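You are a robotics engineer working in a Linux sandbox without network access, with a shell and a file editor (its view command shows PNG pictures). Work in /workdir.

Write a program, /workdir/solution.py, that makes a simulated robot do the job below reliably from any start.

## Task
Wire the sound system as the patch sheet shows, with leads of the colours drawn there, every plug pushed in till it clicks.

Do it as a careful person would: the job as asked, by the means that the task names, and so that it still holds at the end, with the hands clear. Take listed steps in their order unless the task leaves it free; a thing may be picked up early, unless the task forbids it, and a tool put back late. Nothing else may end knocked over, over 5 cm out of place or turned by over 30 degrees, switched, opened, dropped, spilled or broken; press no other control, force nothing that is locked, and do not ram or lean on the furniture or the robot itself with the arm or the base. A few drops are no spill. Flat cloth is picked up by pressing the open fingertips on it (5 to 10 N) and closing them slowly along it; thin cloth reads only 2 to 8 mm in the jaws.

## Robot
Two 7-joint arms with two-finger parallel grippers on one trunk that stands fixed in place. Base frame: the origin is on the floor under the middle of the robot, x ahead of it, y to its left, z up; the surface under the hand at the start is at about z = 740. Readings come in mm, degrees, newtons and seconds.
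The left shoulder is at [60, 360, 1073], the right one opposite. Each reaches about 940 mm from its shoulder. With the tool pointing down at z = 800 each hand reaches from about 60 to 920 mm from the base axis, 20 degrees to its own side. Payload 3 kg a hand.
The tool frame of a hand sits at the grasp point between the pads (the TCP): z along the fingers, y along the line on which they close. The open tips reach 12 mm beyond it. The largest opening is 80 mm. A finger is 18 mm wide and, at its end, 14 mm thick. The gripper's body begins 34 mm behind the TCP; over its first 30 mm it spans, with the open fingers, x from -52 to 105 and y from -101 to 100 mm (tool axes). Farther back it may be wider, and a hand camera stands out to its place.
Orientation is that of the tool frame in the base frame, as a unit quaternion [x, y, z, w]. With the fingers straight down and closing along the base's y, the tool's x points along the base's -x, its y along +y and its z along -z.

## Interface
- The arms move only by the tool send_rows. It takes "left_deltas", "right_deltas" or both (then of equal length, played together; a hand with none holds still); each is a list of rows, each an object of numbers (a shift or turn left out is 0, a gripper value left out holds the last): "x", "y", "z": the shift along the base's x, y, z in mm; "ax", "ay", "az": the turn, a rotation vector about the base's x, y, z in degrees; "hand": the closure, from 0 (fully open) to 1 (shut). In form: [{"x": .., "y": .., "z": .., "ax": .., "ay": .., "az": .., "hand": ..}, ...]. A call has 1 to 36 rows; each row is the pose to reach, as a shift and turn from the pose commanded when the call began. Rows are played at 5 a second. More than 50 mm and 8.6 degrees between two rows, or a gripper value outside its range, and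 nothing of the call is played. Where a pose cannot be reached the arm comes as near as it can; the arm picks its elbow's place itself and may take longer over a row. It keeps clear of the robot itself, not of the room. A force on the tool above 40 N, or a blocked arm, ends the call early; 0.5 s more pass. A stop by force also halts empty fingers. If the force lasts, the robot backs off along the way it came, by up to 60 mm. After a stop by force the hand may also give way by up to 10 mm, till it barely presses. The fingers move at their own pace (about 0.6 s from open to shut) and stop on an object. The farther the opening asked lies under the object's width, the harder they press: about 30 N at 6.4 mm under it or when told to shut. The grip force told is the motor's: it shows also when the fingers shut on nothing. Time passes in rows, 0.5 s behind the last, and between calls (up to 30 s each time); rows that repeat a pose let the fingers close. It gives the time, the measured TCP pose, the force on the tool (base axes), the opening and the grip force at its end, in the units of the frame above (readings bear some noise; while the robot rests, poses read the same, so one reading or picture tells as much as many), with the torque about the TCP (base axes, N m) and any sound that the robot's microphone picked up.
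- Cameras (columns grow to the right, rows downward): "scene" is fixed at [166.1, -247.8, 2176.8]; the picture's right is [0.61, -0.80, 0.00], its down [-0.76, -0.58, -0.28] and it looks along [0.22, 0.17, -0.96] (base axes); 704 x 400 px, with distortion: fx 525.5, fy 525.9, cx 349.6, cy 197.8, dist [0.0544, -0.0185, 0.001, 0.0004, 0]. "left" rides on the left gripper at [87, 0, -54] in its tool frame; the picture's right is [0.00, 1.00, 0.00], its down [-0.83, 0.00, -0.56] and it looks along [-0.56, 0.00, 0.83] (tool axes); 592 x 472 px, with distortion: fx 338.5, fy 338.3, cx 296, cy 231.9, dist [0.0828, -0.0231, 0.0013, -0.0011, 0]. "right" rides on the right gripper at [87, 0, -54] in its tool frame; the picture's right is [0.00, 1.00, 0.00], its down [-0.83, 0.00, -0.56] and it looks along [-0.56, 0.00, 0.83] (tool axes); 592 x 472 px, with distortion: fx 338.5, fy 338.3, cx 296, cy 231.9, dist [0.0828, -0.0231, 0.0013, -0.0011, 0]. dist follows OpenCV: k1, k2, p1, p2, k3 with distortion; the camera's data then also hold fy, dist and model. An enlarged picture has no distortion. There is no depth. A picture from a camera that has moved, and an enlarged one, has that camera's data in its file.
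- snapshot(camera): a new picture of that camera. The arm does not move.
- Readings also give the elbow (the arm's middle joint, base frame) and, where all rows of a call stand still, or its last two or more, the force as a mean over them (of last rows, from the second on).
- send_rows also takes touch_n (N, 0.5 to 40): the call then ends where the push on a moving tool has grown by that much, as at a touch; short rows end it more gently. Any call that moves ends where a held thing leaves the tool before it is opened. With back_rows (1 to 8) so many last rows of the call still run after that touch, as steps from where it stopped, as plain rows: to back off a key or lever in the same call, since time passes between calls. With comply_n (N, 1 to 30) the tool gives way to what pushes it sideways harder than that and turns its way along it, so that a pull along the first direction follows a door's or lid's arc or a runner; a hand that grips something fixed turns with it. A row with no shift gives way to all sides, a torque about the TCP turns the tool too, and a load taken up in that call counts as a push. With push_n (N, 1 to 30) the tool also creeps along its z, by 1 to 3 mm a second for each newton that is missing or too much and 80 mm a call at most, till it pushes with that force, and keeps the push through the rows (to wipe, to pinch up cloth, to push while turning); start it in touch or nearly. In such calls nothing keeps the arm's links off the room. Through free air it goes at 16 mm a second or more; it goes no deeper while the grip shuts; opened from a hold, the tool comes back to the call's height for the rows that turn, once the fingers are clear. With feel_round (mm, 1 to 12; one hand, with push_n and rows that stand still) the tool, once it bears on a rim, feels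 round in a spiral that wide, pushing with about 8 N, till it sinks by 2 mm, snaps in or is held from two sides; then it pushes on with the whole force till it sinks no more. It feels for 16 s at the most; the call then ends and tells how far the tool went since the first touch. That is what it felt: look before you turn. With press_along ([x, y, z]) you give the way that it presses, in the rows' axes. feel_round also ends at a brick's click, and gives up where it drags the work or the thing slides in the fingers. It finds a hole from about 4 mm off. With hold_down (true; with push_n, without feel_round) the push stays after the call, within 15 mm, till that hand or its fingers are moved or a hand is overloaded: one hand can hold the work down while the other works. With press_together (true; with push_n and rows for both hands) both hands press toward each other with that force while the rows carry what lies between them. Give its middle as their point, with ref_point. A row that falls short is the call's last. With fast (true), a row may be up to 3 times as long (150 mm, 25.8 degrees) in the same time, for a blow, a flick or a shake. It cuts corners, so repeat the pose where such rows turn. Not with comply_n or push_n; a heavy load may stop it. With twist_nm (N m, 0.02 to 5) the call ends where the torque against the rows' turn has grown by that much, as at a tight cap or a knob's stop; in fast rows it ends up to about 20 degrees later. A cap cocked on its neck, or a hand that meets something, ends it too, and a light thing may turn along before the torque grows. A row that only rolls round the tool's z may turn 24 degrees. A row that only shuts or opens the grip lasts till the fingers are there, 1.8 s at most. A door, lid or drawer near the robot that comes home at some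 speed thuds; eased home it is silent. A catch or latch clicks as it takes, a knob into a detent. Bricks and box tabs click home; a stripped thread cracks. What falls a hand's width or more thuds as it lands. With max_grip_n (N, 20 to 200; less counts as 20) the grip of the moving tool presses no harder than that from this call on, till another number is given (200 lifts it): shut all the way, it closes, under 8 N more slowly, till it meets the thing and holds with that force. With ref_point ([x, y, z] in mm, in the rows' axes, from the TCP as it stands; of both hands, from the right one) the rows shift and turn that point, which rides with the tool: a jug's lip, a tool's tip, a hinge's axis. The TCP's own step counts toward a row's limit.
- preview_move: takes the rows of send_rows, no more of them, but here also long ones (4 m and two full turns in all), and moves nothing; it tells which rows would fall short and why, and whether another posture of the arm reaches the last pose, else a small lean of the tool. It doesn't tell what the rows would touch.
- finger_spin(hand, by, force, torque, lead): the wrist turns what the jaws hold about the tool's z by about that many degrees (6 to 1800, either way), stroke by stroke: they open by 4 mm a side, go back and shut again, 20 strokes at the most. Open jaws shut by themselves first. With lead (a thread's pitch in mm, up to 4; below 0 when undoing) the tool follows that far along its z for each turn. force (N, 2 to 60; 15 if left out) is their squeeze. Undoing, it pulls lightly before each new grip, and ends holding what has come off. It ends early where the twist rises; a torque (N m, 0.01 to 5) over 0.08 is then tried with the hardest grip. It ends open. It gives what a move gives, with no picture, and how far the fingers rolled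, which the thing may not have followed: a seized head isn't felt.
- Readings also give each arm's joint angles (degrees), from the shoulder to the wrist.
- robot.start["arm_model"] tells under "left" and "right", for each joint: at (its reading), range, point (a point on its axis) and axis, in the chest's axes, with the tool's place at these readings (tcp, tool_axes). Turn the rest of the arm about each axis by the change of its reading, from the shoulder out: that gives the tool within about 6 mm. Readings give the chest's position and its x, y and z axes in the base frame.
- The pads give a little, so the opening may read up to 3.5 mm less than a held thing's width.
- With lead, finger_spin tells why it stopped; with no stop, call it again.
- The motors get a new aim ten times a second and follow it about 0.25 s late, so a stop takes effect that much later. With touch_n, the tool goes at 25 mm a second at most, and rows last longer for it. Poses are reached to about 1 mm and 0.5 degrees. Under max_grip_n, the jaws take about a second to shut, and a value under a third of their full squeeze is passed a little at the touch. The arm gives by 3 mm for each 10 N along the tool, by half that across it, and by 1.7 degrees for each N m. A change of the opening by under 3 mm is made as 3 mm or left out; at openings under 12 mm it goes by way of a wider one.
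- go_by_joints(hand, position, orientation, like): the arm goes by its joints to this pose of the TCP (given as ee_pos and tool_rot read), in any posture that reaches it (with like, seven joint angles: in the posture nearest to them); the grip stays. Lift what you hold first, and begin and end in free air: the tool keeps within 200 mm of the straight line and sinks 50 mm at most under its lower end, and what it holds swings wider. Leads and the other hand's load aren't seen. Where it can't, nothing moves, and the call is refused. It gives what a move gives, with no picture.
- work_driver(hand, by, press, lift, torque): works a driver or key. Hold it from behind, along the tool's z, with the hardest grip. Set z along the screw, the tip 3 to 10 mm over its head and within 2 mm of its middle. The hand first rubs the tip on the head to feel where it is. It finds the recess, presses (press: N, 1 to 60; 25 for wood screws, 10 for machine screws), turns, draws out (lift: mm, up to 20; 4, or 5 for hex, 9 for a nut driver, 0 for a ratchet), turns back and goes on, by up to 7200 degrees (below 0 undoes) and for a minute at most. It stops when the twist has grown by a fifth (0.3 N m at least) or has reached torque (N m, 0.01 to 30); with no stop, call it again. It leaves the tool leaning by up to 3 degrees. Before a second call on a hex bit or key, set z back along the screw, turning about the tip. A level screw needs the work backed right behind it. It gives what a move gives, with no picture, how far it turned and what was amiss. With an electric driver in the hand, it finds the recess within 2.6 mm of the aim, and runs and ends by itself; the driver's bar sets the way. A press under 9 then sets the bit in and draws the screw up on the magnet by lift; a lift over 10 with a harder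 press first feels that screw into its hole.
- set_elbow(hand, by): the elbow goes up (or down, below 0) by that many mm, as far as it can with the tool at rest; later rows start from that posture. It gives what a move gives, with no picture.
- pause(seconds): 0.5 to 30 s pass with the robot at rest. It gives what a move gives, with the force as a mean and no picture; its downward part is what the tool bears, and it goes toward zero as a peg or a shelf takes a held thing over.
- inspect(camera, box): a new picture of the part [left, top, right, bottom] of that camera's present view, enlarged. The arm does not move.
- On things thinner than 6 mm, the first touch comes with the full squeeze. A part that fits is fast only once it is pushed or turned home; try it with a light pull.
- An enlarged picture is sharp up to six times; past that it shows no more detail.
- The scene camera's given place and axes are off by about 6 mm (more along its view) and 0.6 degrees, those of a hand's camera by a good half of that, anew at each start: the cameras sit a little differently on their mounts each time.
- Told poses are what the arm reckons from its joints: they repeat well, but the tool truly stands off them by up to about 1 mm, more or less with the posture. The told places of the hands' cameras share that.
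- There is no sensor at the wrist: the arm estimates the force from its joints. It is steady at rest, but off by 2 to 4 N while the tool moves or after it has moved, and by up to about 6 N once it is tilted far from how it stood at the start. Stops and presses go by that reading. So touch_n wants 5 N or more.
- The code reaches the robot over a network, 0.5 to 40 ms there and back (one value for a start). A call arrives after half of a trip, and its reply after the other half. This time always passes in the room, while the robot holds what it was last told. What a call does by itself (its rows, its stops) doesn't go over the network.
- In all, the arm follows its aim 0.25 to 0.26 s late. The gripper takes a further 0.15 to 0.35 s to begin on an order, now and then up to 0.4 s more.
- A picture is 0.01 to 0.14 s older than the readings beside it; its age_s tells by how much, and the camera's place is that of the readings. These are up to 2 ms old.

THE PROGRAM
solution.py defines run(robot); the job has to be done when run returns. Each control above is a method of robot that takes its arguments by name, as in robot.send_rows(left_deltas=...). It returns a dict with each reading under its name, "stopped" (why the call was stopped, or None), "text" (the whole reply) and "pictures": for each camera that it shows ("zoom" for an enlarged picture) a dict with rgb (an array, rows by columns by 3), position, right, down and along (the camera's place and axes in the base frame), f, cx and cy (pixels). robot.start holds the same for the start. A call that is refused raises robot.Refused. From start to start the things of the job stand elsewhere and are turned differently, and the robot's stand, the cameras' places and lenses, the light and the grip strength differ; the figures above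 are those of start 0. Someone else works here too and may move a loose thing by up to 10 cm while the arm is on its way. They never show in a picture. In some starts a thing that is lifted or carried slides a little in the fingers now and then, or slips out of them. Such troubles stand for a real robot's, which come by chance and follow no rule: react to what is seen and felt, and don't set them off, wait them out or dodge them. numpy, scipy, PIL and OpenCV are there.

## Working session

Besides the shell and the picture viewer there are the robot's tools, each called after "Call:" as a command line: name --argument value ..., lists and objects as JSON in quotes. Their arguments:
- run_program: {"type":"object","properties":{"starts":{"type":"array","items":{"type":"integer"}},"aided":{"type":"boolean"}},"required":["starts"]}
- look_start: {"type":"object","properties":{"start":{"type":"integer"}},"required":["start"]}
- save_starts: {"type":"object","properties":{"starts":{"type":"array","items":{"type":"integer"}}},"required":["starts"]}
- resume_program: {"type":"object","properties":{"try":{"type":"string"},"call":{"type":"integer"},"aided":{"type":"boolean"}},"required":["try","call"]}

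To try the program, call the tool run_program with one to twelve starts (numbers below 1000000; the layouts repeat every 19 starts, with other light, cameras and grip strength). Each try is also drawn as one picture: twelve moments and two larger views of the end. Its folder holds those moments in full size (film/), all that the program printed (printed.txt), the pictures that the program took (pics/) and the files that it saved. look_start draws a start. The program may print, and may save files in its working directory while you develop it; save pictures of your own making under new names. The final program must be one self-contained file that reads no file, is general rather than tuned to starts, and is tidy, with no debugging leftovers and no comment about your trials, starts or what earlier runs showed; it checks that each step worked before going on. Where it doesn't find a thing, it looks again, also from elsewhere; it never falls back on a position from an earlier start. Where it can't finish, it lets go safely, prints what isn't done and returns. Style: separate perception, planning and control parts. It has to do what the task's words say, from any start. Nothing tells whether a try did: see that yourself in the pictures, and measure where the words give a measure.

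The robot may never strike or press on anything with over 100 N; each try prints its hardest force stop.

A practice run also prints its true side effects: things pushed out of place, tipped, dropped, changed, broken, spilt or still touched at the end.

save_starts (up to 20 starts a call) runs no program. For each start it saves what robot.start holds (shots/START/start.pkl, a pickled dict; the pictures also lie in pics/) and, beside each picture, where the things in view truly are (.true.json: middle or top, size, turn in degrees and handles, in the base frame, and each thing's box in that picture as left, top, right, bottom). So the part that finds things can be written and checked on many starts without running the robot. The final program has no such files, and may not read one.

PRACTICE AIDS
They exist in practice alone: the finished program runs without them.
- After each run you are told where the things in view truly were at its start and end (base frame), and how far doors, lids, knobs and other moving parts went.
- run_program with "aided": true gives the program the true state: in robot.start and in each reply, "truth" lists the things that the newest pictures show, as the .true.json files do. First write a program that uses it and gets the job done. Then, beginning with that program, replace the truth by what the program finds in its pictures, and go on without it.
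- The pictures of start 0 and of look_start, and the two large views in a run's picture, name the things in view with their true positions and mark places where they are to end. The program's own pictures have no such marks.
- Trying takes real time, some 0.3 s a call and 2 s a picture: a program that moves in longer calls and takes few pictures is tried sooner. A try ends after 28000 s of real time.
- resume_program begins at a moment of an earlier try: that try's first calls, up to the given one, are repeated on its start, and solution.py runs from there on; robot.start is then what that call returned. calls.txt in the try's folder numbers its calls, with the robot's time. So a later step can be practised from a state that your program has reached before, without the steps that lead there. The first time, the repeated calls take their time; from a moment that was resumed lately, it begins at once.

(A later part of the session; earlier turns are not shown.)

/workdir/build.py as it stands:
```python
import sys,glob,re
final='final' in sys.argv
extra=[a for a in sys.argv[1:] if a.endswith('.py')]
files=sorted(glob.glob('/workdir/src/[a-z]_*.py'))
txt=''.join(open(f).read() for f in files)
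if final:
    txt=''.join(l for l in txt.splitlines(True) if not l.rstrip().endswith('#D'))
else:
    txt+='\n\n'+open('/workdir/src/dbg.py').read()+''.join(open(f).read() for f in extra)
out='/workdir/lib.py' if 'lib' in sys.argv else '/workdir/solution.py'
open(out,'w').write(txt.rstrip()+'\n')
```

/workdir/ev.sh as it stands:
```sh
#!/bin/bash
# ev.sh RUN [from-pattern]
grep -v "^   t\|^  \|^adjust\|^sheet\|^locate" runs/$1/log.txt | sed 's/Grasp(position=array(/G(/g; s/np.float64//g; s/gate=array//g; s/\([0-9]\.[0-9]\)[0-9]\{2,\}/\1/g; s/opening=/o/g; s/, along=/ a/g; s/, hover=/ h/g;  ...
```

```bash
cd /workdir && python3 build.py lib && ./ev.sh 016_start108 200 | head -120
```

```text
SCAN 1 0 [] [(607, 373, -4, 1.79), (571, 156, 9, 1.78), (603, 305, -4, 1.77), (560, 224, 9, 1.77)] -> [([0, 2], 2.8, 420), ([3, 1], 3.1, 420)] 20.0
STEP 0 (1, 1) left [571. 156. 746.] 9 0.29 stuck 0
CLOSE 2 []
GRASP 0 True [0.7 0.2 0. ] 0 1.74 0 G([569.79, 156.29, 754.5 ] y8.8 t12, o28 a-2 h0.0, ([0., 0., 0.]))
PUSH (1, 1) True True [ 2.8 -0.9  0.4] [-0.   -0.43  0.2 ]
SCAN 4 0 [(1, 1)] [(692, 120, 0, 1.0), (607, 373, -3, 1.77), (583, 246, 36, 1.77), (603, 304, -3, 1.76)] -> [([0, 2], 3.1, 428), ([3, 1], 3.0, 420)] 20.0
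STEP 0 (0, 2) left [583. 246. 746.] 36 0.25 stuck 0
CLOSE 5 []
GRASP 0 True [0.2 0.6 0. ] 0 1.75 0 G([581.5 , 245.42, 754.5 ] y35.1 t12, o28 a-2 h0.0, ([0., 0., 0.]))
PUSH (0, 2) True True [ 4.  -1.3  0.3] [-0.   -1.09  0.35]
SCAN 7 0 [] [(603, 305, -3, 1.77), (607, 372, -2, 1.75)] -> [([0, 1], 3.0, 420)] 20.0
STEP 0 (1, 0) left [603. 305. 746.] -3 0.23 stuck 0
CLOSE 8 []
GRASP 0 True [0.2 0.1 0. ] 0 1.76 0 G([601.57, 304.93, 754.5 ] y-3.1 t12, o28 a-2 h0.0, ([0., 0., 0.]))
PUSH (1, 0) True True [ 0.7 -0.6  0.1] [-0.01 -1.4   0.42]
SCAN 10 0 [(1, 0)] [(695, 169, -2, 1.0), (612, 369, 36, 1.78)] -> [([1, 0], 3.9, 440)] 20.0
STEP 0 (0, 1) left [612. 369. 746.] 36 0.14 stuck 0
CLOSE 11 []
GRASP 0 True [-0.5 -0.3  0. ] 1 1.75 0 G([609.97, 367.67, 754.5 ] y36.8 t12, o28 a-2 h0.0, ([0., 0., 0.]))
PUSH (0, 1) True True [3.3 0.8 0.3] [-0.01 -1.01  0.56]
SCAN 13 1 [] [(538, 65, 30, 1.8), (573, 4, 29, 1.8), (561, -62, -29, 1.8), (510, -113, -31, 1.79)] -> [([1, 0], 2.7, 420), ([2, 3], 2.8, 420)] 6.9
STEP 1 (2, 1) right [573.   4. 746.] 29 0.31 stuck 0
CLOSE 14 []
GRASP 0 True [0.5 0.3 0. ] -1 1.76 0 G([571.25,   3.19, 754.5 ] y28.0 t12, o28 a-2 h0.0, ([0., 0., 0.]))
PUSH (2, 1) True True [ 2.3 -0.9  0.7] [ 0.   -0.43  0.35]
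SCAN 16 1 [(2, 1)] [(692, -181, 0, 1.0), (565, 75, 58, 1.79), (507, -176, -29, 1.73), (540, -178, -42, 1.67)] -> [([1, 0], 4.9, 436), ([2, 3], 3.1, 420)] 20.0
STEP 1 (1, 3) left [565.  75. 746.] 58 0.57 stuck 0
CLOSE 17 []
GRASP 0 True [-1.4 -1.9  0. ] 0 1.79 0 G([562.29,  71.33, 754.5 ] y58.0 t12, o28 a-2 h0.0, ([0., 0., 0.]))
PUSH (1, 3) True True [ 2.2 -0.7  0.2] [-0.01 -1.37  0.68]
SCAN 19 1 [] [(540, -155, -61, 1.79), (508, -177, -33, 1.75)] -> [([1, 0], 3.0, 420)] 20.0
STEP 1 (1, 2) left [ 540. -155.  746.] -61 0.54 stuck 0
CLOSE 20 []
GRASP 50 True [-1.2  1.5  0. ] 0 1.76 -28 G([ 540.14, -155.5 ,  754.5 ] y-88.8 t12, o35 a2 h18.0, ([34.61, 66.74,  0.  ]))
FETCH (G([462.79, -42.82, 753.6 ] y-47.4 t4.0, o14.0 a-133.0 h0.0, ([0., 0., 0.])), 'to', array([403., 137., 757.]), 'lift', 50, 'cost', 55)
SCAN 21 1 [] [(438, -26, -61, 1.61), (491, 38, -47, 1.57)] -> [([0, 1], 30.0, 418)] 4.4
SCAN 22 1 [] [(438, -25, -61, 1.58), (490, 38, -57, 1.52)] -> [([0, 1], 30.0, 198)] 3.4
SCAN 23 1 [] [(440, -27, -56, 1.7), (491, 36, -54, 1.69)] -> [([0, 1], 3.0, 416)] 20.0
STEP 1 (1, 2) left [491.  36. 746.] -54 0.37 stuck 1
CLOSE 24 []
GRASP 0 True [ 1.  -1.2  0. ] 2 1.77 0 G([490.95,  36.23, 754.5 ] y-52.0 t12, o28 a-2 h18.0, ([-7.39,  9.46,  0.  ]))
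PUSH (1, 2) True True [ 0.3 -0.4 -0.1] [-0.01 -1.58  0.64]
SCAN 26 1 [(1, 2)] [(693, 95, 0, 1.0), (443, -41, -85, 1.78)] -> [([1, 0], 2.7, 432)] 20.0
STEP 1 (2, 0) left [443. -41. 746.] -85 0.86 stuck 0
CLOSE 27 []
GRASP 0 True [0.7 1.1 0. ] 0 1.68 0 G([443.24, -38.17, 754.5 ] y-84.8 t12, o28 a-2 h0.0, ([0., 0., 0.]))
PUSH (2, 0) True True [-0.5  0.4  0.5] [-0.01 -1.38  0.87]
SCAN 29 2 [] [(587, -246, 9, 1.76), (577, -218, -5, 1.76), (477, -295, -5, 1.75), (491, -231, -3, 1.7)] -> [([1, 0], 3.0, 420), ([2, 3], 30.0, 408)] 7.1
STEP 2 (3, 1) right [ 587. -246.  746.] 9 0.19 stuck 0
CLOSE 30 []
GRASP 148 True [0.3 0.3 0. ] 0 1.74 7 G([ 579.57, -247.07,  754.5 ] y15.8 t12, o23 a-8 h18.0, ([ 1.63, -5.77,  0.  ]))
STEP 2 (3, 1) right [ 477. -295.  746.] -5 0.6 stuck 0
CLOSE 31 []
GRASP 0 True [ 1.9 -0.7  0. ] -2 1.73 0 G([ 480.73, -295.75,  754.5 ] y-6.7 t12, o23 a2 h0.0, ([0., 0., 0.]))
PUSH (3, 1) True True [ 3.1 -0.6 -0. ] [ 0.02 -0.8   0.32]
SCAN 33 2 [(3, 1)] [(682, -354, 3, 1.0), (517, -228, 40, 1.77), (579, -192, 0, 1.75), (587, -245, 9, 1.75)] -> [([0, 1], 2.4, 428), ([3, 2], 2.8, 420)] 20.0
STEP 2 (1, 4) right [ 517. -228.  746.] 40 0.54 stuck 0
CLOSE 34 []
GRASP 9 True [ 0.4 -0.4  0. ] 0 1.71 7 G([ 519.04, -226.93,  754.5 ] y47.0 t12, o23 a2 h18.0, ([  0.59, -16.96,  -0.  ]))
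FETCH (G([ 451.78, -307.24,  756.  ] y64.5 t4.0, o14.0 a-101.0 h0.0, ([0., 0., 0.])), 'to', array([ 432., -427.,  757.]), 'lift', 50, 'cost', 40)
UNWIND right [-94.2, -37.5, 88.4, 109.5, 31.6, 99.5, -17.3] [6.3, 3.7, 3.0, 111.6, 3.7, 89.3, 8.4] 538.5 [0.1 0.2 0.1]
SCAN 35 2 [(3, 1)] [(682, -355, 3, 1.0), (587, -246, 9, 1.77), (579, -194, 0, 1.76), (434, -308, 95, 1.64)] -> [([3, 0], 3.2, 420), ([2, 1], 6.0, 420)] 20.0
STEP 2 (1, 4) right [ 434. -308.  746.] 95 0.65 stuck 1
CLOSE 36 []
GRASP 0 True [-0.7  0.9  0. ] 3 1.52 0 G([ 433.87, -309.22,  754.5 ] y98.0 t12, o28 a-2 h18.0, ([  3.34, -23.77,   0.  ]))
PUSH (1, 4) True True [ 0.8 -0.4  0.6] [ 0.02 -0.98  0.61]
UNWIND right [36.9, 4.8, -26.6, 110.9, 6.3, 89.5, 8.6] [7.2, 4.3, 4.0, 110.8, 4.3, 89.5, 10.4] 592.6 [0.2 0.8 0.6]
SCAN 38 2 [] [(580, -193, 0, 1.75), (586, -246, 10, 1.57)] -> [([0, 1], 2.8, 420)] 20.0
STEP 2 (1, 5) right [ 580. -193.  746.] 0 0.45 stuck 0
CLOSE 39 []
GRASP 0 True [ 0.3 -2.   0. ] 0 1.41 0 G([ 578.43, -195.14,  754.5 ] y0.0 t12, o28 a-2 h0.0, ([0., 0., 0.]))
PUSH (1, 5) True True [ 2.2  0.3 -0.3] [ 0.02 -0.83  0.46]
SCAN 41 2 [(1, 5)] [(693, -36, 0, 1.0), (594, -243, -42, 1.75)] -> [([1, 0], 3.3, 436)] 20.0
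STEP 2 (3, 2) right [ 594. -243.  746.] -42 0.62 stuck 0
CLOSE 42 []
GRASP 0 True [-0.6  0.8  0. ] -1 1.64 14 G([ 592.4 , -241.23,  754.5 ] y-28.8 t12, o28 a-2 h18.0, ([0., 0., 0.]))
PUSH (3, 2) False False [-33.    6.7   2.5] [ 0.02 -0.83  0.46]
SCAN 44 2 [(1, 5)] [(693, -36, 0, 1.0), (575, -245, -34, 1.62)] -> [([0, 1], 18.6, 440)] 16.8
STEP 2 (3, 2) right [ 575. -245.  746.] -34 0.56 stuck 1
CLOSE 45 []
GRASP 0 True [0.  0.1 0. ] -1 1.69 0 G([ 573.34, -243.9 ,  754.5 ] y-35.1 t12, o28 a-2 h18.0, ([11.82,  6.35,  0.  ]))
PUSH (3, 2) True True [ 0.9 -0.6  0. ] [ 0.03 -1.15  0.48]
SEATS {(0, 2): [1.3, 1.0], (0, 1): [0.8, 1.0], (1, 1): [-10.5, -12.0], (1, 0): [-12.5, -12.0], (1, 3): [-6.0, -12.0], (1, 2): [-7.8, -12.0], (1, 4): [-3.0, -12.0], (1, 5): [-1.0, -12.0], (2, 1): [1.2,
RESEAT (1, 1) 0.1 False False [10.3  2.5 -1.2]
RESEAT (1, 0) 11.7 False False [ 0.7  2.4 -1.1]
MISSED 25.0 [-1.3 -2.8 49.8]
MISSED 24.7 [ 0.1  0.7 49.8]
SEATS {(1, 1): None, (1, 3): None, (1, 2): None}
SEATS {(1, 1): None, (1, 3): None, (1, 2): None}
SEATS {(1, 1): None, (1, 3): None, (1, 2): None}
SCAN 54 0 [(0, 1)] [(693, 297, 0, 1.0), (590, 150, 4, 1.5), (599, 100, 5, 1.41)] -> [([0, 1], 5.8, 452)] 9.8
STEP 0 (1, 0) left [590. 150. 746.] 4 0.24 stuck 0
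CLOSE 55 []
GRASP inf False [0. 0. 0.] 0 1.5 None None
FETCH (G([537.04, 166.14, 787.  ] y-1.1 t4.0, o14.0 a-45.0 h0.0, ([0., 0., 0.])), 'to', array([417.,  86., 757.]), 'lift', 50, 'cost', 27)
SCAN 56 0 [(0, 1)] [(693, 308, 0, 1.0), (590, 162, 3, 1.56), (597, 113, 7, 1.51)] -> [([0, 1], 4.2, 444)] 10.0
STEP 0 (1, 0) left [590. 162. 746.] 3 0.24 stuck 1
CLOSE 57 []
GRASP inf False [0. 0. 0.] 0 1.56 None None
FETCH (G([536.91, 165.8 , 786.5 ] y-1.9 t4.0, o14.0 a-45.0 h0.0, ([0., 0., 0.])), 'to', array([417.,  86., 757.]), 'lift', 42, 'cost', 25)
SEATS {(0, 2): [1.3, 1.0], (0, 1): [1.0, 1.0], (1, 1): None}
SEATS {(1, 1): None}
SEATS {(1, 1): None}
SEATS {(1, 1): None}
SCAN 63 0 [(0, 1)] [(693, 308, 0, 1.0), (580, 154, 10, 1.56), (591, 104, 6, 1.49)] -> [([1, 0], 4.1, 444)] 10.4
STEP 0 (1, 0) left [580. 154. 746.] 10 0.24 stuck 2
CLOSE 64 []
GRASP inf False [0. 0. 0.] 0 1.56 None None
FETCH (G([536.79, 157.18, 788.5 ] y4.3 t4.0, o14.0 a-37.0 h0.0, ([0., 0., 0.])), 'to', array([437.,  77., 757.]), 'lift', 44, 'cost', 26)
SCAN 65 0 [(0, 1)] [(693, 308, 0, 1.0), (579, 153, 9, 1.58), (591, 103, 7, 1.47)] -> [([1, 0], 4.2, 444)] 11.2
STEP 0 (1, 0) left [579. 153. 746.] 9 0.24 stuck 3
CLOSE 66 []
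GRASP inf False [0. 0. 0.] 0 1.58 None None
FETCH (G([528.67, 155.87, 787.5 ] y-0.0 t4.0, o14.0 a-45.0 h0.0, ([0., 0., 0.])), 'to', array([429.,  76., 757.]), 'lift', 44, 'cost', 26)
SCAN 67 0 [(0, 1)] [(693, 308, 0, 1.0), (571, 147, 12, 1.52), (584, 97, 9, 1.52)] -> [([1, 0], 4.2, 444)] 8.5
STEP 0 (1, 0) left [571. 147. 746.] 12 0.24 stuck 4
CLOSE 68 []
GRASP inf False [0. 0. 0.] 0 1.52 None None
FETCH (G([521.53, 148.57, 786.5 ] y2.0 t4.0, o14.0 a-45.0 h0.0, ([0., 0., 0.])), 'to', array([421.,  69., 757.]), 'lift', 42, 'cost', 25)
SEATS {(0, 2): [1.3, 1.0], (0, 1): [0.3, 1.0], (1, 1): None}
```

View /workdir/runs/016_start108/film.png

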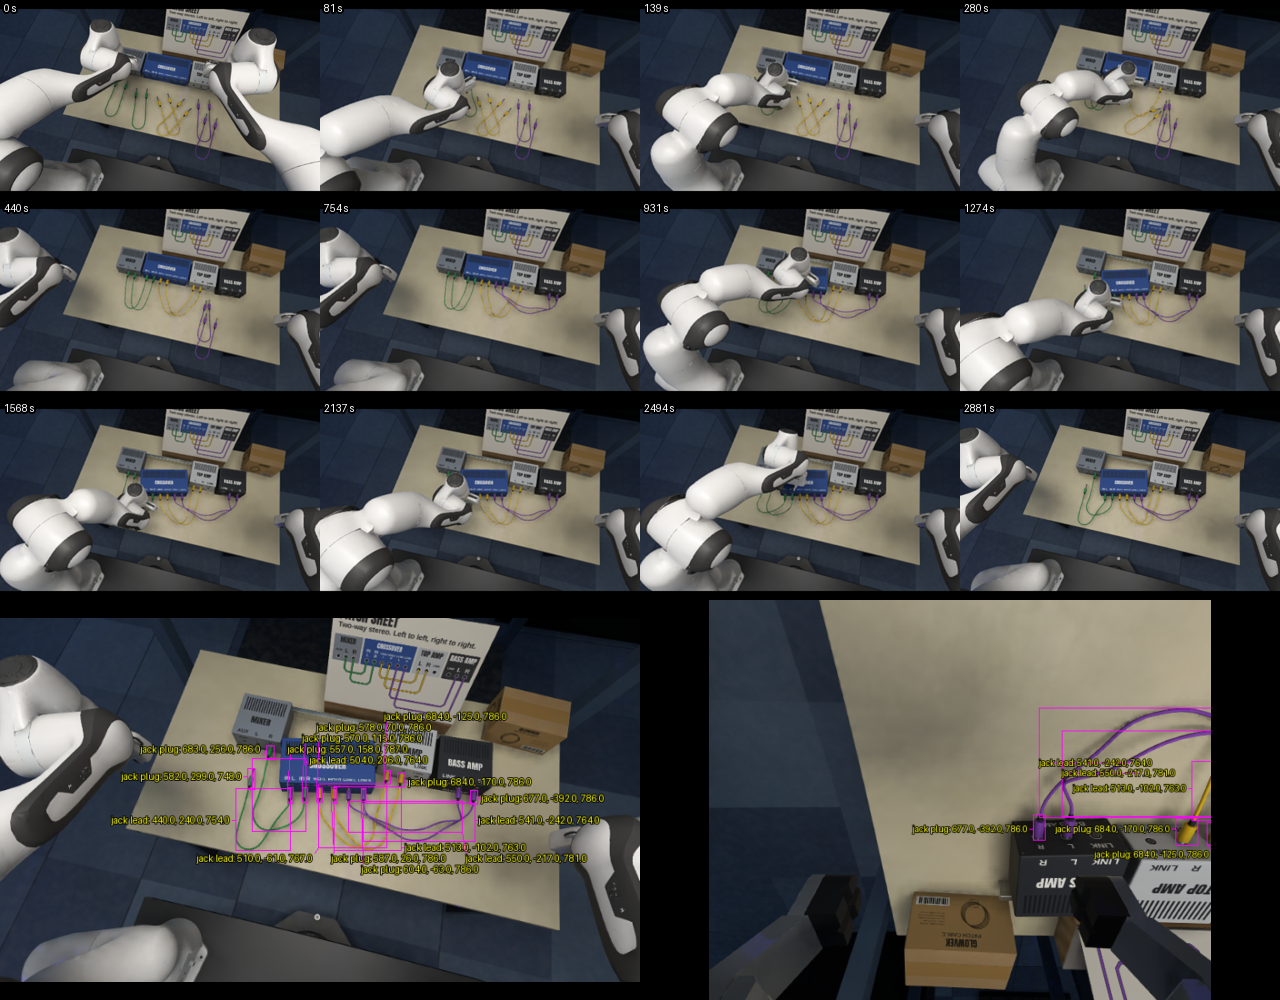

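```bash
cd /workdir && grep -n "CLOSE 42\|SCAN 54 " runs/016_start108/log.txt; awk '/^CLOSE 42 /{f=1} /^SCAN 54 /{f=0} f' runs/016_start108/log.txt | sed 's/ j\[[-0-9, ]*\]//' | cut -c1-210 | head -130
```

```text
323:CLOSE 42 []
541:SCAN 54 0 [(0, 1)] [(693, 297, 0, 1.0), (590, 150, 4, 1.5), (599, 100, 5, 1.41)] -> [([0, 1], 5.8, 452)] 9.8
CLOSE 42 []
GRASP 0 True [-0.6  0.8  0. ] -1 1.64 14 Grasp(position=array([ 592.4 , -241.23,  754.5 ]), yaw=-28.80000000000001, tilt=12, opening=28, along=-2, hover=18.0, gate=array([0., 0., 0.]))
   t643.1 r n6 [ 632.7 -393.6  904.4] e[ 0.2 -0.2 -0.1] r[-0.1  0.2  0.1] F[1.4, -0.8, -0.4] w79.9  
locate (3, 2) [0, 2] [ 0.1 -0.1  0. ] 2.6
   t645.0 r n5 [ 592.4 -241.2  872. ] e[ 0.1 -0.4 -1. ] r[ 0.   0.1 -0.1] F[1.8, 0.3, -2.6] w0.0  
   t645.9 r n2 [ 592.4 -241.2  821. ] e[ 0.5 -0.5 -0.2] r[-0.1  0.  -0.2] F[1.5, 1.1, -1.0] w0.0  
   t649.0 r n13 [ 592.4 -241.2  771. ] e[ 0.5 -0.3 -0.6] r[ 0.   0.1 -0.1] F[0.2, 0.8, 0.5] w0.0 {'touch_n': 9.0} 
   t649.7 r n1 [ 592.4 -241.2  771. ] e[ 0.4 -0.4 -0.6] r[ 0.   0.1 -0.1] F[0.4, 0.8, 0.4] w0.0 {'touch_n': 12.0} 
   t650.9 r n1 [ 592.4 -241.2  771. ] e[ 0.4 -0.3 -0.6] r[ 0.   0.1 -0.1] F[0.2, 1.0, 0.5] w28.1  
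   t652.6 r n6 [ 592.4 -241.2  754.5] e[ 0.8 -0.5 -0.1] r[ 0.   0.1 -0.1] F[1.8, -0.8, 0.2] w28.1 {'touch_n': 9.0} 
   t653.7 r n1 [ 592.4 -241.2  754.5] e[ 0.8 -0.5 -0.1] r[ 0.   0.1 -0.1] F[1.7, -0.5, -0.2] w14.9  
   t656.2 r n10 [ 610.1 -395.5  822. ] e[ 2.  11.9 -1.1] r[ 0.6 -0.7  0.6] F[7.2, 28.0, -5.2] w15.4  
   t657.6 r n4 [ 627.1 -394.7  792.9] e[1.  7.9 0.2] r[ 0.5 -0.  -0.1] F[1.9, 18.5, 1.6] w14.9  
   t663.3 r n4 [ 627.1 -394.7  792.9] e[11.1 16.9  0.5] r[-3.9 -0.  -0.1] F[-5.9, -0.1, -0.9] w14.9 {'push_n': 25.0, 'feel_round': 4.0} ['the right tool went since the first touch: [0.1, 9.5, 1.0]']
   t664.4 r n3 [ 626.3 -378.3  793.4] e[4.7 1.5 1.8] r[ 0.1 -0.2  0.2] F[5.3, 3.2, -0.3] w14.9  
   t665.2 r n1 [ 627.1 -394.7  792.9] e[2.1 8.1 1.3] r[ 0.4  0.1 -0.1] F[4.9, 16.4, 0.5] w14.9  
   t674.9 r n4 [ 627.1 -394.7  792.9] e[10.5 20.6  5.1] r[-4.4  1.1 -0. ] F[-6.3, -2.9, -8.7] w14.9 {'push_n': 25.0, 'feel_round': 9.0} ['the right tool went since the first touch: [-0.9, 13.3, 5.1]']
   t676.2 r n4 [ 626.1 -374.6  798. ] e[2.5 1.5 2.9] r[ 0.4 -0.9 -0.2] F[1.7, 2.8, -0.8] w14.9  
   t676.9 r n1 [ 627.1 -394.7  792.9] e[1.9 8.2 2.5] r[ 0.5 -0.5  0. ] F[5.3, 17.1, 4.1] w14.9  
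PUSH (3, 2) False False [-33.    6.7   2.5] [ 0.02 -0.83  0.46]
   t678.3 r n4 [ 614.  -387.2  795.4] e[4.1 5.2 3.2] r[ 0.6 -0.9 -0.1] F[11.5, 10.6, 1.5] w14.9  
   t679.0 r n1 [ 614.  -387.2  822. ] e[ 2.7  5.1 -0.7] r[ 0.6 -0.7 -0.1] F[10.6, 13.6, -5.4] w14.9  
   t680.7 r n6 [ 565.2 -242.5  822. ] e[ 0.1 -1.6 -0.9] r[-0.1  0.2  0. ] F[1.9, 0.4, -3.0] w14.9  
   t681.4 r n1 [ 565.2 -242.5  805.5] e[-1.1 -0.3 -0.4] r[0.  0.1 0.2] F[1.3, -0.7, -1.4] w14.9  
   t684.3 r n13 [ 565.2 -242.5  755.5] e[0.6 0.2 8.8] r[0.1 0.1 0.2] F[0.7, -1.1, 2.9] w14.9 {'touch_n': 9.0} ["stopped in row 12 (right hand): the force on the tool changed by as much as was asked; the command
   t685.4 r n1 [ 565.8 -242.3  764.3] e[-1.3 -0.1 -1. ] r[-0.5 -0.1 -0. ] F[1.7, 0.1, 0.3] w27.6  
   t695.3 r n24 [ 519.7 -242.3  995. ] e[-1.3 -0.1 -1.6] r[-0.5 -0.1  0.1] F[1.8, -0.8, -3.1] w27.8 {'touch_n': 7.0} 
   t697.4 r n7 [ 530.5 -144.9 1069.1] e[-1.4 -0.3 -1.6] r[-0.1 -0.2 -0.1] F[-1.1, -0.8, 0.2] w79.7  
SCAN 44 2 [(1, 5)] [(693, -36, 0, 1.0), (575, -245, -34, 1.62)] -> [([0, 1], 18.6, 440)] 16.8
STEP 2 (3, 2) right [ 575. -245.  746.] -34 0.56 stuck 1
   t700.4 r n8 [ 480.9 -290.5  957.8] e[-1.6 -0.6 -1.4] r[-0.  -0.3 -0.1] F[0.5, -1.3, -1.7] w79.7  
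   t703.5 r n13 [ 481.  -160.5  957.8] e[-1.2 -0.6 -1.3] r[-0.6  0.1 -0.3] F[0.5, -0.7, -3.2] w79.7  
   t705.7 r n8 [ 568.  -225.5  975.9] e[-1.4 -1.  -1.3] r[-0.3 -0.2  0.1] F[-0.1, -0.3, -0.3] w79.7  
CLOSE 45 []
GRASP 0 True [0.  0.1 0. ] -1 1.69 0 Grasp(position=array([ 573.34, -243.9 ,  754.5 ]), yaw=-35.19999999999999, tilt=12, opening=28, along=-2, hover=18.0, gate=array([11.82,  6.35,  0.  ]))
   t708.4 r n6 [ 632.8 -393.6  904.4] e[ 0.3 -0.2  0.1] r[0.1 0.1 0.2] F[0.9, 1.1, -1.3] w79.7  
locate (3, 2) [0, 2] [0.1 1.5 0. ] 2.6
   t710.6 r n6 [ 585.2 -237.6  872. ] e[ 0.   0.2 -0.3] r[ 0.  -0.2 -0. ] F[0.0, 0.5, -0.6] w0.0  
   t711.5 r n2 [ 585.2 -237.6  821. ] e[0.4 1.  0.4] r[ 0.1 -0.2 -0. ] F[0.1, 3.1, -0.2] w0.0  
   t714.6 r n13 [ 585.2 -237.6  771. ] e[ 0.   0.5 -0.3] r[ 0.  -0.2 -0. ] F[-0.5, 0.3, -1.4] w0.0 {'touch_n': 9.0} 
   t715.7 r n3 [ 573.3 -243.9  771. ] e[ 0.4  0.6 -0.2] r[ 0.1 -0.2 -0. ] F[1.2, 1.4, -2.2] w0.0 {'touch_n': 12.0} 
   t716.9 r n1 [ 573.3 -243.9  771. ] e[0.6 1.1 0. ] r[ 0.1 -0.2 -0. ] F[1.7, 3.1, -1.8] w27.6  
   t718.6 r n6 [ 573.3 -243.9  754.5] e[0.5 1.2 0. ] r[ 0.  -0.2 -0. ] F[1.2, 2.0, 0.0] w27.6 {'touch_n': 9.0} 
   t719.5 r n1 [ 573.3 -243.9  754.5] e[0.5 0.1 0.1] r[ 0.  -0.2 -0. ] F[0.8, -0.1, -1.2] w14.4  
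   t720.8 r n4 [ 585.2 -237.6  758.6] e[-0.2  0.3  0. ] r[ 0.  -0.2 -0. ] F[-0.5, -1.6, -3.1] w14.4 {'touch_n': 12.0} 
   t724.1 r n10 [ 610.2 -394.   822. ] e[ 0.  -0.3 -0.2] r[-0.  -0.1 -0. ] F[1.1, 2.4, -3.7] w14.4  
   t725.5 r n4 [ 627.2 -393.3  793.1] e[-0.4 -0.7 -0.4] r[-0.  -0.1 -0. ] F[2.2, 0.9, -2.0] w14.4  
   t731.3 r n4 [ 627.2 -393.3  793.1] e[35.8  1.   0. ] r[-0.   1.2 -0.4] F[-0.6, -0.5, -0.5] w14.4 {'push_n': 25.0, 'feel_round': 4.0} ['the right tool went since the first touch: [19.6, 0.5, 0.5]', 'heard: sn
PUSH (3, 2) True True [ 0.9 -0.6  0. ] [ 0.03 -1.15  0.48]
   t732.5 r n1 [ 663.  -392.3  793.1] e[0.  0.1 0. ] r[-0.  0.  0.] F[0.8, -0.4, -0.9] w24.5  
   t741.2 r n21 [ 622.6 -392.3  995. ] e[ 0.4 -0.1 -1.1] r[ 0.   0.  -0.1] F[0.6, 1.3, -0.1] w24.5 {'touch_n': 7.0} 
   t741.9 r n1 [ 622.6 -392.3  995. ] e[ 0.4 -0.  -1.1] r[-0.  0.  0.] F[0.6, 1.3, 0.0] w24.5  
   t744.2 r n5 [ 459.8 -509.9 1072.9] e[ 1.3  0.3 -0.4] r[ 0.1  0.  -0.1] F[-0.4, -0.2, 0.6] w79.7  
   t747.3 l n9 [667.9 278.2 986.9] e[-0.6  0.6 -1.2] r[ 0.1  0.  -0. ] F[-2.3, -1.8, 0.1] w79.9  
   seat 2 [1.5 1.  0. ] 1.62
   seat 1 [0.5 1.  0. ] 1.52
   t749.3 l n6 [668.6  66.1 986.9] e[-0.7  0.8 -0.3] r[0.1 0.  0.2] F[-1.8, -0.7, 0.4] w79.9  
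   seat 1 [-11.05 -11.96   0.  ] 1.58
   seat 0 [-12.55 -11.95   0.  ] 1.5
   seat 3 [ -6.05 -11.98   0.  ] 1.59
   seat 2 [ -7.55 -11.97   0.  ] 1.56
   seat 4 [ -3.05 -11.99   0.  ] 1.52
   seat 5 [ -1.05 -12.     0.  ] 1.57
   t751.2 l n1 [668.6  66.1 986.9] e[-0.5 -0.  -0.2] r[ 0.1  0.  -0.3] F[-1.8, -1.4, 0.8] w79.9  
   t753.9 l n11 [ 459.6  510.1 1072.9] e[-0.4 -0.5 -0.4] r[-0.1  0.1 -0.1] F[0.0, -3.9, 1.0] w79.9  
   t757.4 r n11 [ 667.3 -146.5  986.9] e[ 1.5  0.4 -0.6] r[ 0.1  0.1 -0. ] F[0.0, 0.0, 0.0] w79.7  
   seat 1 [1.5 1.  0. ] 1.6
   seat 0 [0.5 1.  0. ] 1.53
   t759.4 r n6 [ 659.2 -368.4  986.9] e[-0.5 -0.5  0.3] r[-0.1 -0.1  0.1] F[0.4, 0.5, -0.8] w79.7  
   seat 1 [0.45 1.02 0.  ] 1.5
   seat 2 [ 1.04 -0.95  0.  ] 1.47
SEATS {(0, 2): [1.3, 1.0], (0, 1): [0.8, 1.0], (1, 1): [-10.5, -12.0], (1, 0): [-12.5, -12.0], (1, 3): [-6.0, -12.0], (1, 2): [-7.8, -12.0], (1, 4): [-3.0, -12.0], (1, 5): [-1.0, -12.0], (2, 1): [1.2, 1.0], (2,
   t760.3 r n1 [ 659.2 -368.4  986.9] e[-0.8  0.   0.3] r[-0.1 -0.1  0.1] F[0.0, 0.1, -0.7] w79.7  
   t762.0 r n6 [ 459.8 -509.9 1072.9] e[-0.5  0.3  0.7] r[-0.1 -0.1 -0.1] F[0.8, -0.6, 0.1] w79.7  
   t765.1 l n12 [657.2 120.4 872. ] e[ 0.2 -0.4 -0.9] r[ 0.1 -0.1  0. ] F[-1.4, -2.4, -2.1] w24.7  
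   t765.8 l n1 [657.2 120.4 842.3] e[ 0.3 -0.8 -0.3] r[ 0.1 -0.2  0. ] F[-0.3, -3.0, 1.4] w24.7  
   t769.0 l n13 [657.2 120.4 792.3] e[-0.1 -0.4 -0.6] r[ 0.1 -0.1  0. ] F[-1.4, -1.9, -0.3] w24.7 {'touch_n': 9.0} 
   t770.1 l n1 [657.2 120.4 792.3] e[-0.1  1.1 -0.7] r[ 0.3 -0.2  0.5] F[-1.3, -0.2, 1.0] w14.9  
   t771.4 l n4 [657.2 120.4 792.3] e[ 4.7  2.1 -0.9] r[0.5 0.3 0.7] F[-16.8, 5.5, 3.4] w14.6 {'push_n': 24.0} 
   t774.5 l n13 [668.1 120.5 790.1] e[-0.6  2.5  0.9] r[ 0.   0.3 -0.2] F[-23.4, 6.4, 4.0] w14.6 {'push_n': 24.0} 
   t777.7 l n13 [676.2 120.6 789.5] e[-8.7  2.3  1.6] r[-0.1  0.1 -0.1] F[-23.7, 6.4, 4.2] w14.6 {'push_n': 24.0} 
   t780.8 l n13 [676.3 120.5 789.5] e[-8.8  2.4  1.6] r[ 0.1 -0.   0.1] F[-23.4, 6.8, 3.5] w14.6 {'push_n': 24.0} 
RESEAT (1, 1) 0.19138502168376625 False False [10.3  2.5 -1.2]
   t782.0 l n1 [667.5 122.9 791.1] e[-1.9 -0.7  2.1] r[-0.4 -0.7 -0.6] F[0.8, -2.5, 0.2] w24.7  
   t791.0 l n21 [626.7 122.9 995. ] e[-1.9 -0.4  1.8] r[-0.4 -0.7 -0.6] F[-1.7, -2.3, -0.9] w24.7 {'touch_n': 7.0} 
   t792.3 l n4 [655.4 165.4 872. ] e[-2.5 -0.3  2.3] r[-0.6 -0.6 -0.4] F[-0.7, -2.5, 0.5] w24.7  
   t793.0 l n1 [655.4 165.4 842.1] e[ 0.5 -0.9 -0.5] r[ 0.1  0.1 -0.5] F[-0.9, -0.5, -0.9] w24.7  
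   t796.1 l n13 [655.4 165.4 792.1] e[ 0.6  0.4 -0.4] r[ 0.1  0.1 -0.5] F[-1.4, 0.5, 0.6] w24.7 {'touch_n': 9.0} 
   t797.2 l n1 [655.4 165.4 792.1] e[ 0.3  1.9 -0.5] r[0.2 0.1 0.3] F[-4.2, 1.6, 1.9] w14.6  
   t798.6 l n4 [655.4 165.4 792.1] e[ 0.4  1.8 -0.9] r[0.3 0.6 0.4] F[-24.7, 5.4, 6.7] w14.6 {'push_n': 24.0} 
   t801.7 l n13 [664.9 165.2 788.7] e[-8.9  2.3  2.4] r[-0.   0.1  0. ] F[-24.3, 5.2, 6.5] w14.6 {'push_n': 24.0} 
   t804.8 l n13 [665.  165.6 788.7] e[-9.   2.   2.4] r[ 0.1 -0.   0.1] F[-24.3, 5.2, 6.5] w14.6 {'push_n': 24.0} 
   t808.0 l n13 [665.  165.7 788.7] e[-8.9  2.1  2.3] r[ 0.  -0.1 -0.2] F[-23.5, 3.1, 7.4] w14.6 {'push_n': 24.0} 
RESEAT (1, 0) 11.769488356178446 False False [ 0.7  2.4 -1.1]
   t810.3 l n9 [629.9 167.9 791. ] e[ 1.5 -2.2  1.8] r[-0.4 -0.9  0.1] F[9.1, -7.9, -4.7] w14.6  
   t811.6 l n4 [616.4 165.8 792.8] e[ 1.  -2.4  0.5] r[-0.4 -0.8  0.2] F[8.7, -6.3, -6.0] w14.9  
   t812.3 l n1 [616.4 165.8 822. ] e[-0.7 -2.3 -2.5] r[-0.2 -0.5  0.1] F[4.5, -4.8, -14.3] w14.9  
   t813.2 l n2 [565.3 165.8 822. ] e[ 0.1 -2.1 -1.8] r[-0.1 -0.3  0.1] F[6.5, -7.7, -12.4] w14.9  
   t814.0 l n1 [565.3 165.8 805.5] e[-1.7  0.3 -1.5] r[ 0. -0. -0.] F[-4.8, -0.6, -8.9] w14.9  
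   t815.6 l n13 [565.3 165.8 755.5] e[-2.7  1.  36.7] r[-0.  -0.5  0.2] F[-7.5, 0.7, -0.2] w14.9 {'touch_n': 9.0} ["stopped in row 6 (left hand): the force on the tool changed by as much as was asked; the comma
   t816.9 l n1 [562.6 166.8 792.2] e[-1.  -2.  -0.4] r[-0.5 -0.1 -0.5] F[-0.1, -2.2, -0.9] w25.0  
   t825.7 l n21 [522.  166.8 995. ] e[-1.  -1.8 -0.7] r[-0.5 -0.1 -0.5] F[-2.3, -2.2, -0.3] w25.0 {'touch_n': 7.0} 
   t827.6 l n7 [661.3  30.3 872. ] e[-0.9 -2.2 -1. ] r[-0.3 -0.1 -1. ] F[-2.3, -1.3, -1.8] w25.0  
   t828.3 l n1 [661.3  30.3 842.8] e[-0.9 -2.6 -0.2] r[-0.2 -0.1 -0.8] F[-0.7, -2.6, -1.0] w25.0  
   t829.4 l n13 [661.3  30.3 792.8] e[-1.3 -2.8 49.8] r[-0.2 -0.1 -0.8] F[-1.7, -0.3, -0.1] w25.0 {'touch_n': 9.0} ["stopped in row 3 (left hand): the force on the tool changed by as much as was asked; the comm
MISSED 25.0 [-1.3 -2.8 49.8]
   t830.1 l n1 [660.   27.5 842.6] e[0.1 0.2 0. ] r[0. 0. 0.] F[-1.8, -0.2, -0.2] w25.0  
   t836.8 l n16 [629.5  27.5 995. ] e[-0.2  0.8  0. ] r[0. 0. 0.] F[-0.1, -1.3, -2.9] w25.0 {'touch_n': 7.0} 
   t838.2 l n4 [641.2  43.7 904.4] e[ 0.6  0.5 -0.5] r[ 0.1 -0.3  0.2] F[-2.6, -1.8, 0.1] w79.9  
locate (1, 3) [] [0. 0. 0.] -0.2
   t840.0 l n5 [645.8  22.5 904.4] e[ 0.2  0.7 -0. ] r[-0.1 -0.   0. ] F[-1.4, -2.7, 0.5] w79.9  
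locate (1, 3) [] [0. 0. 0.] -0.2
   t842.3 l n8 [646.   64.9 904.4] e[ 0.8  1.1 -0.2] r[ 0.1 -0.1  0.1] F[-0.5, -1.4, -2.1] w79.9  
locate (1, 3) [] [0. 0. 0.] -0.2
   t844.1 l n5 [ 543.8   44.1 1005.6] e[0.2 0.7 0. ] r[-0.2 -0.1  0.2] F[-3.0, -1.4, -0.2] w79.9  
locate (1, 3) [] [0. 0. 0.] -0.2
   t846.4 l n5 [659.8  75.3 872. ] e[ 0.   1.3 -0.3] r[0.  0.1 0.1] F[-2.0, -1.0, -0.5] w24.7  
   t847.1 l n1 [659.8  75.3 842.6] e[-0.4  0.8 -0.1] r[0.  0.1 0.1] F[-3.0, -0.9, 0.2] w24.7  
   t848.1 l n13 [659.8  75.3 792.6] e[ 0.1  0.7 49.8] r[0.  0.1 0.1] F[-1.9, -2.6, 0.7] w24.7 {'touch_n': 9.0} ["stopped in row 3 (left hand): the force on the tool changed by as much as was asked; the commande
MISSED 24.7 [ 0.1  0.7 49.8]
   t848.9 l n1 [659.9  76.  842.4] e[ 0.2 -0.3  0. ] r[0. 0. 0.] F[-2.2, -2.8, 1.1] w24.7  
   t855.6 l n16 [629.4  76.  995. ] e[ 0.2  0.6 -0.5] r[0. 0. 0.] F[-1.6, -1.9, -0.2] w24.7 {'touch_n': 7.0} 
   t856.9 l n4 [641.4  88.8 904.4] e[ 0.5  0.3 -0.1] r[-0.1 -0.1 -0. ] F[-1.5, -1.7, 0.6] w79.7  
locate (1, 2) [] [0. 0. 0.] -0.2
   t858.7 l n5 [646.   67.5 904.4] e[ 0.3 -0.1 -0. ] r[ 0.1 -0.1  0.1] F[-0.1, 0.3, -0.7] w79.7  
locate (1, 2) [] [0. 0. 0.] -0.2
   t861.0 l n8 [646.2 109.9 904.4] e[-0.1  0.4 -0.4] r[ 0.  -0.1 -0. ] F[-0.8, -1.0, -0.2] w79.7  
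locate (1, 2) [] [0. 0. 0.] -0.2
   t862.8 l n5 [ 544.    89.1 1005.6] e[-0.2 -0.2  0. ] r[ 0.1 -0.3 -0.1] F[-2.6, -2.6, 0.8] w79.7  
locate (1, 2) [] [0. 0. 0.] -0.2
```

```bash
cd /workdir && ls runs/016_start108 | head -70 | tr '\n' ' '; python3 rp.py 016_start108 38 41 44 47 48 49
```

```text
calls.txt d001_scan.pkl d002_close.pkl d003_held.pkl d004_scan.pkl d005_close.pkl d006_held.pkl d007_scan.pkl d008_close.pkl d009_held.pkl d010_scan.pkl d011_close.pkl d012_held.pkl d013_scan.pkl d014_close.pkl d015_held.pkl d016_scan.pkl d017_close.pkl d018_held.pkl d019_scan.pkl d020_close.pkl d021_scan.pkl d022_scan.pkl d023_scan.pkl d024_close.pkl d025_held.pkl d026_scan.pkl d027_close.pkl d028_held.pkl d029_scan.pkl d030_close.pkl d031_close.pkl d032_held.pkl d033_scan.pkl d034_close.pkl d035_scan.pkl d036_close.pkl d037_held.pkl d038_scan.pkl d039_close.pkl d040_held.pkl d041_scan.pkl d042_close.pkl d043_held.pkl d044_scan.pkl d045_close.pkl d046_held.pkl d047_seat.pkl d048_seat.pkl d049_seat.pkl d050_seat.pkl d051_seat.pkl d052_seat.pkl d053_seat.pkl d054_scan.pkl d055_close.pkl d056_scan.pkl d057_close.pkl d058_seat.pkl d059_seat.pkl d060_seat.pkl d061_seat.pkl d062_seat.pkl d063_scan.pkl d064_close.pkl d065_scan.pkl d066_close.pkl d067_scan.pkl d068_close.pkl d069_seat.pkl 
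```

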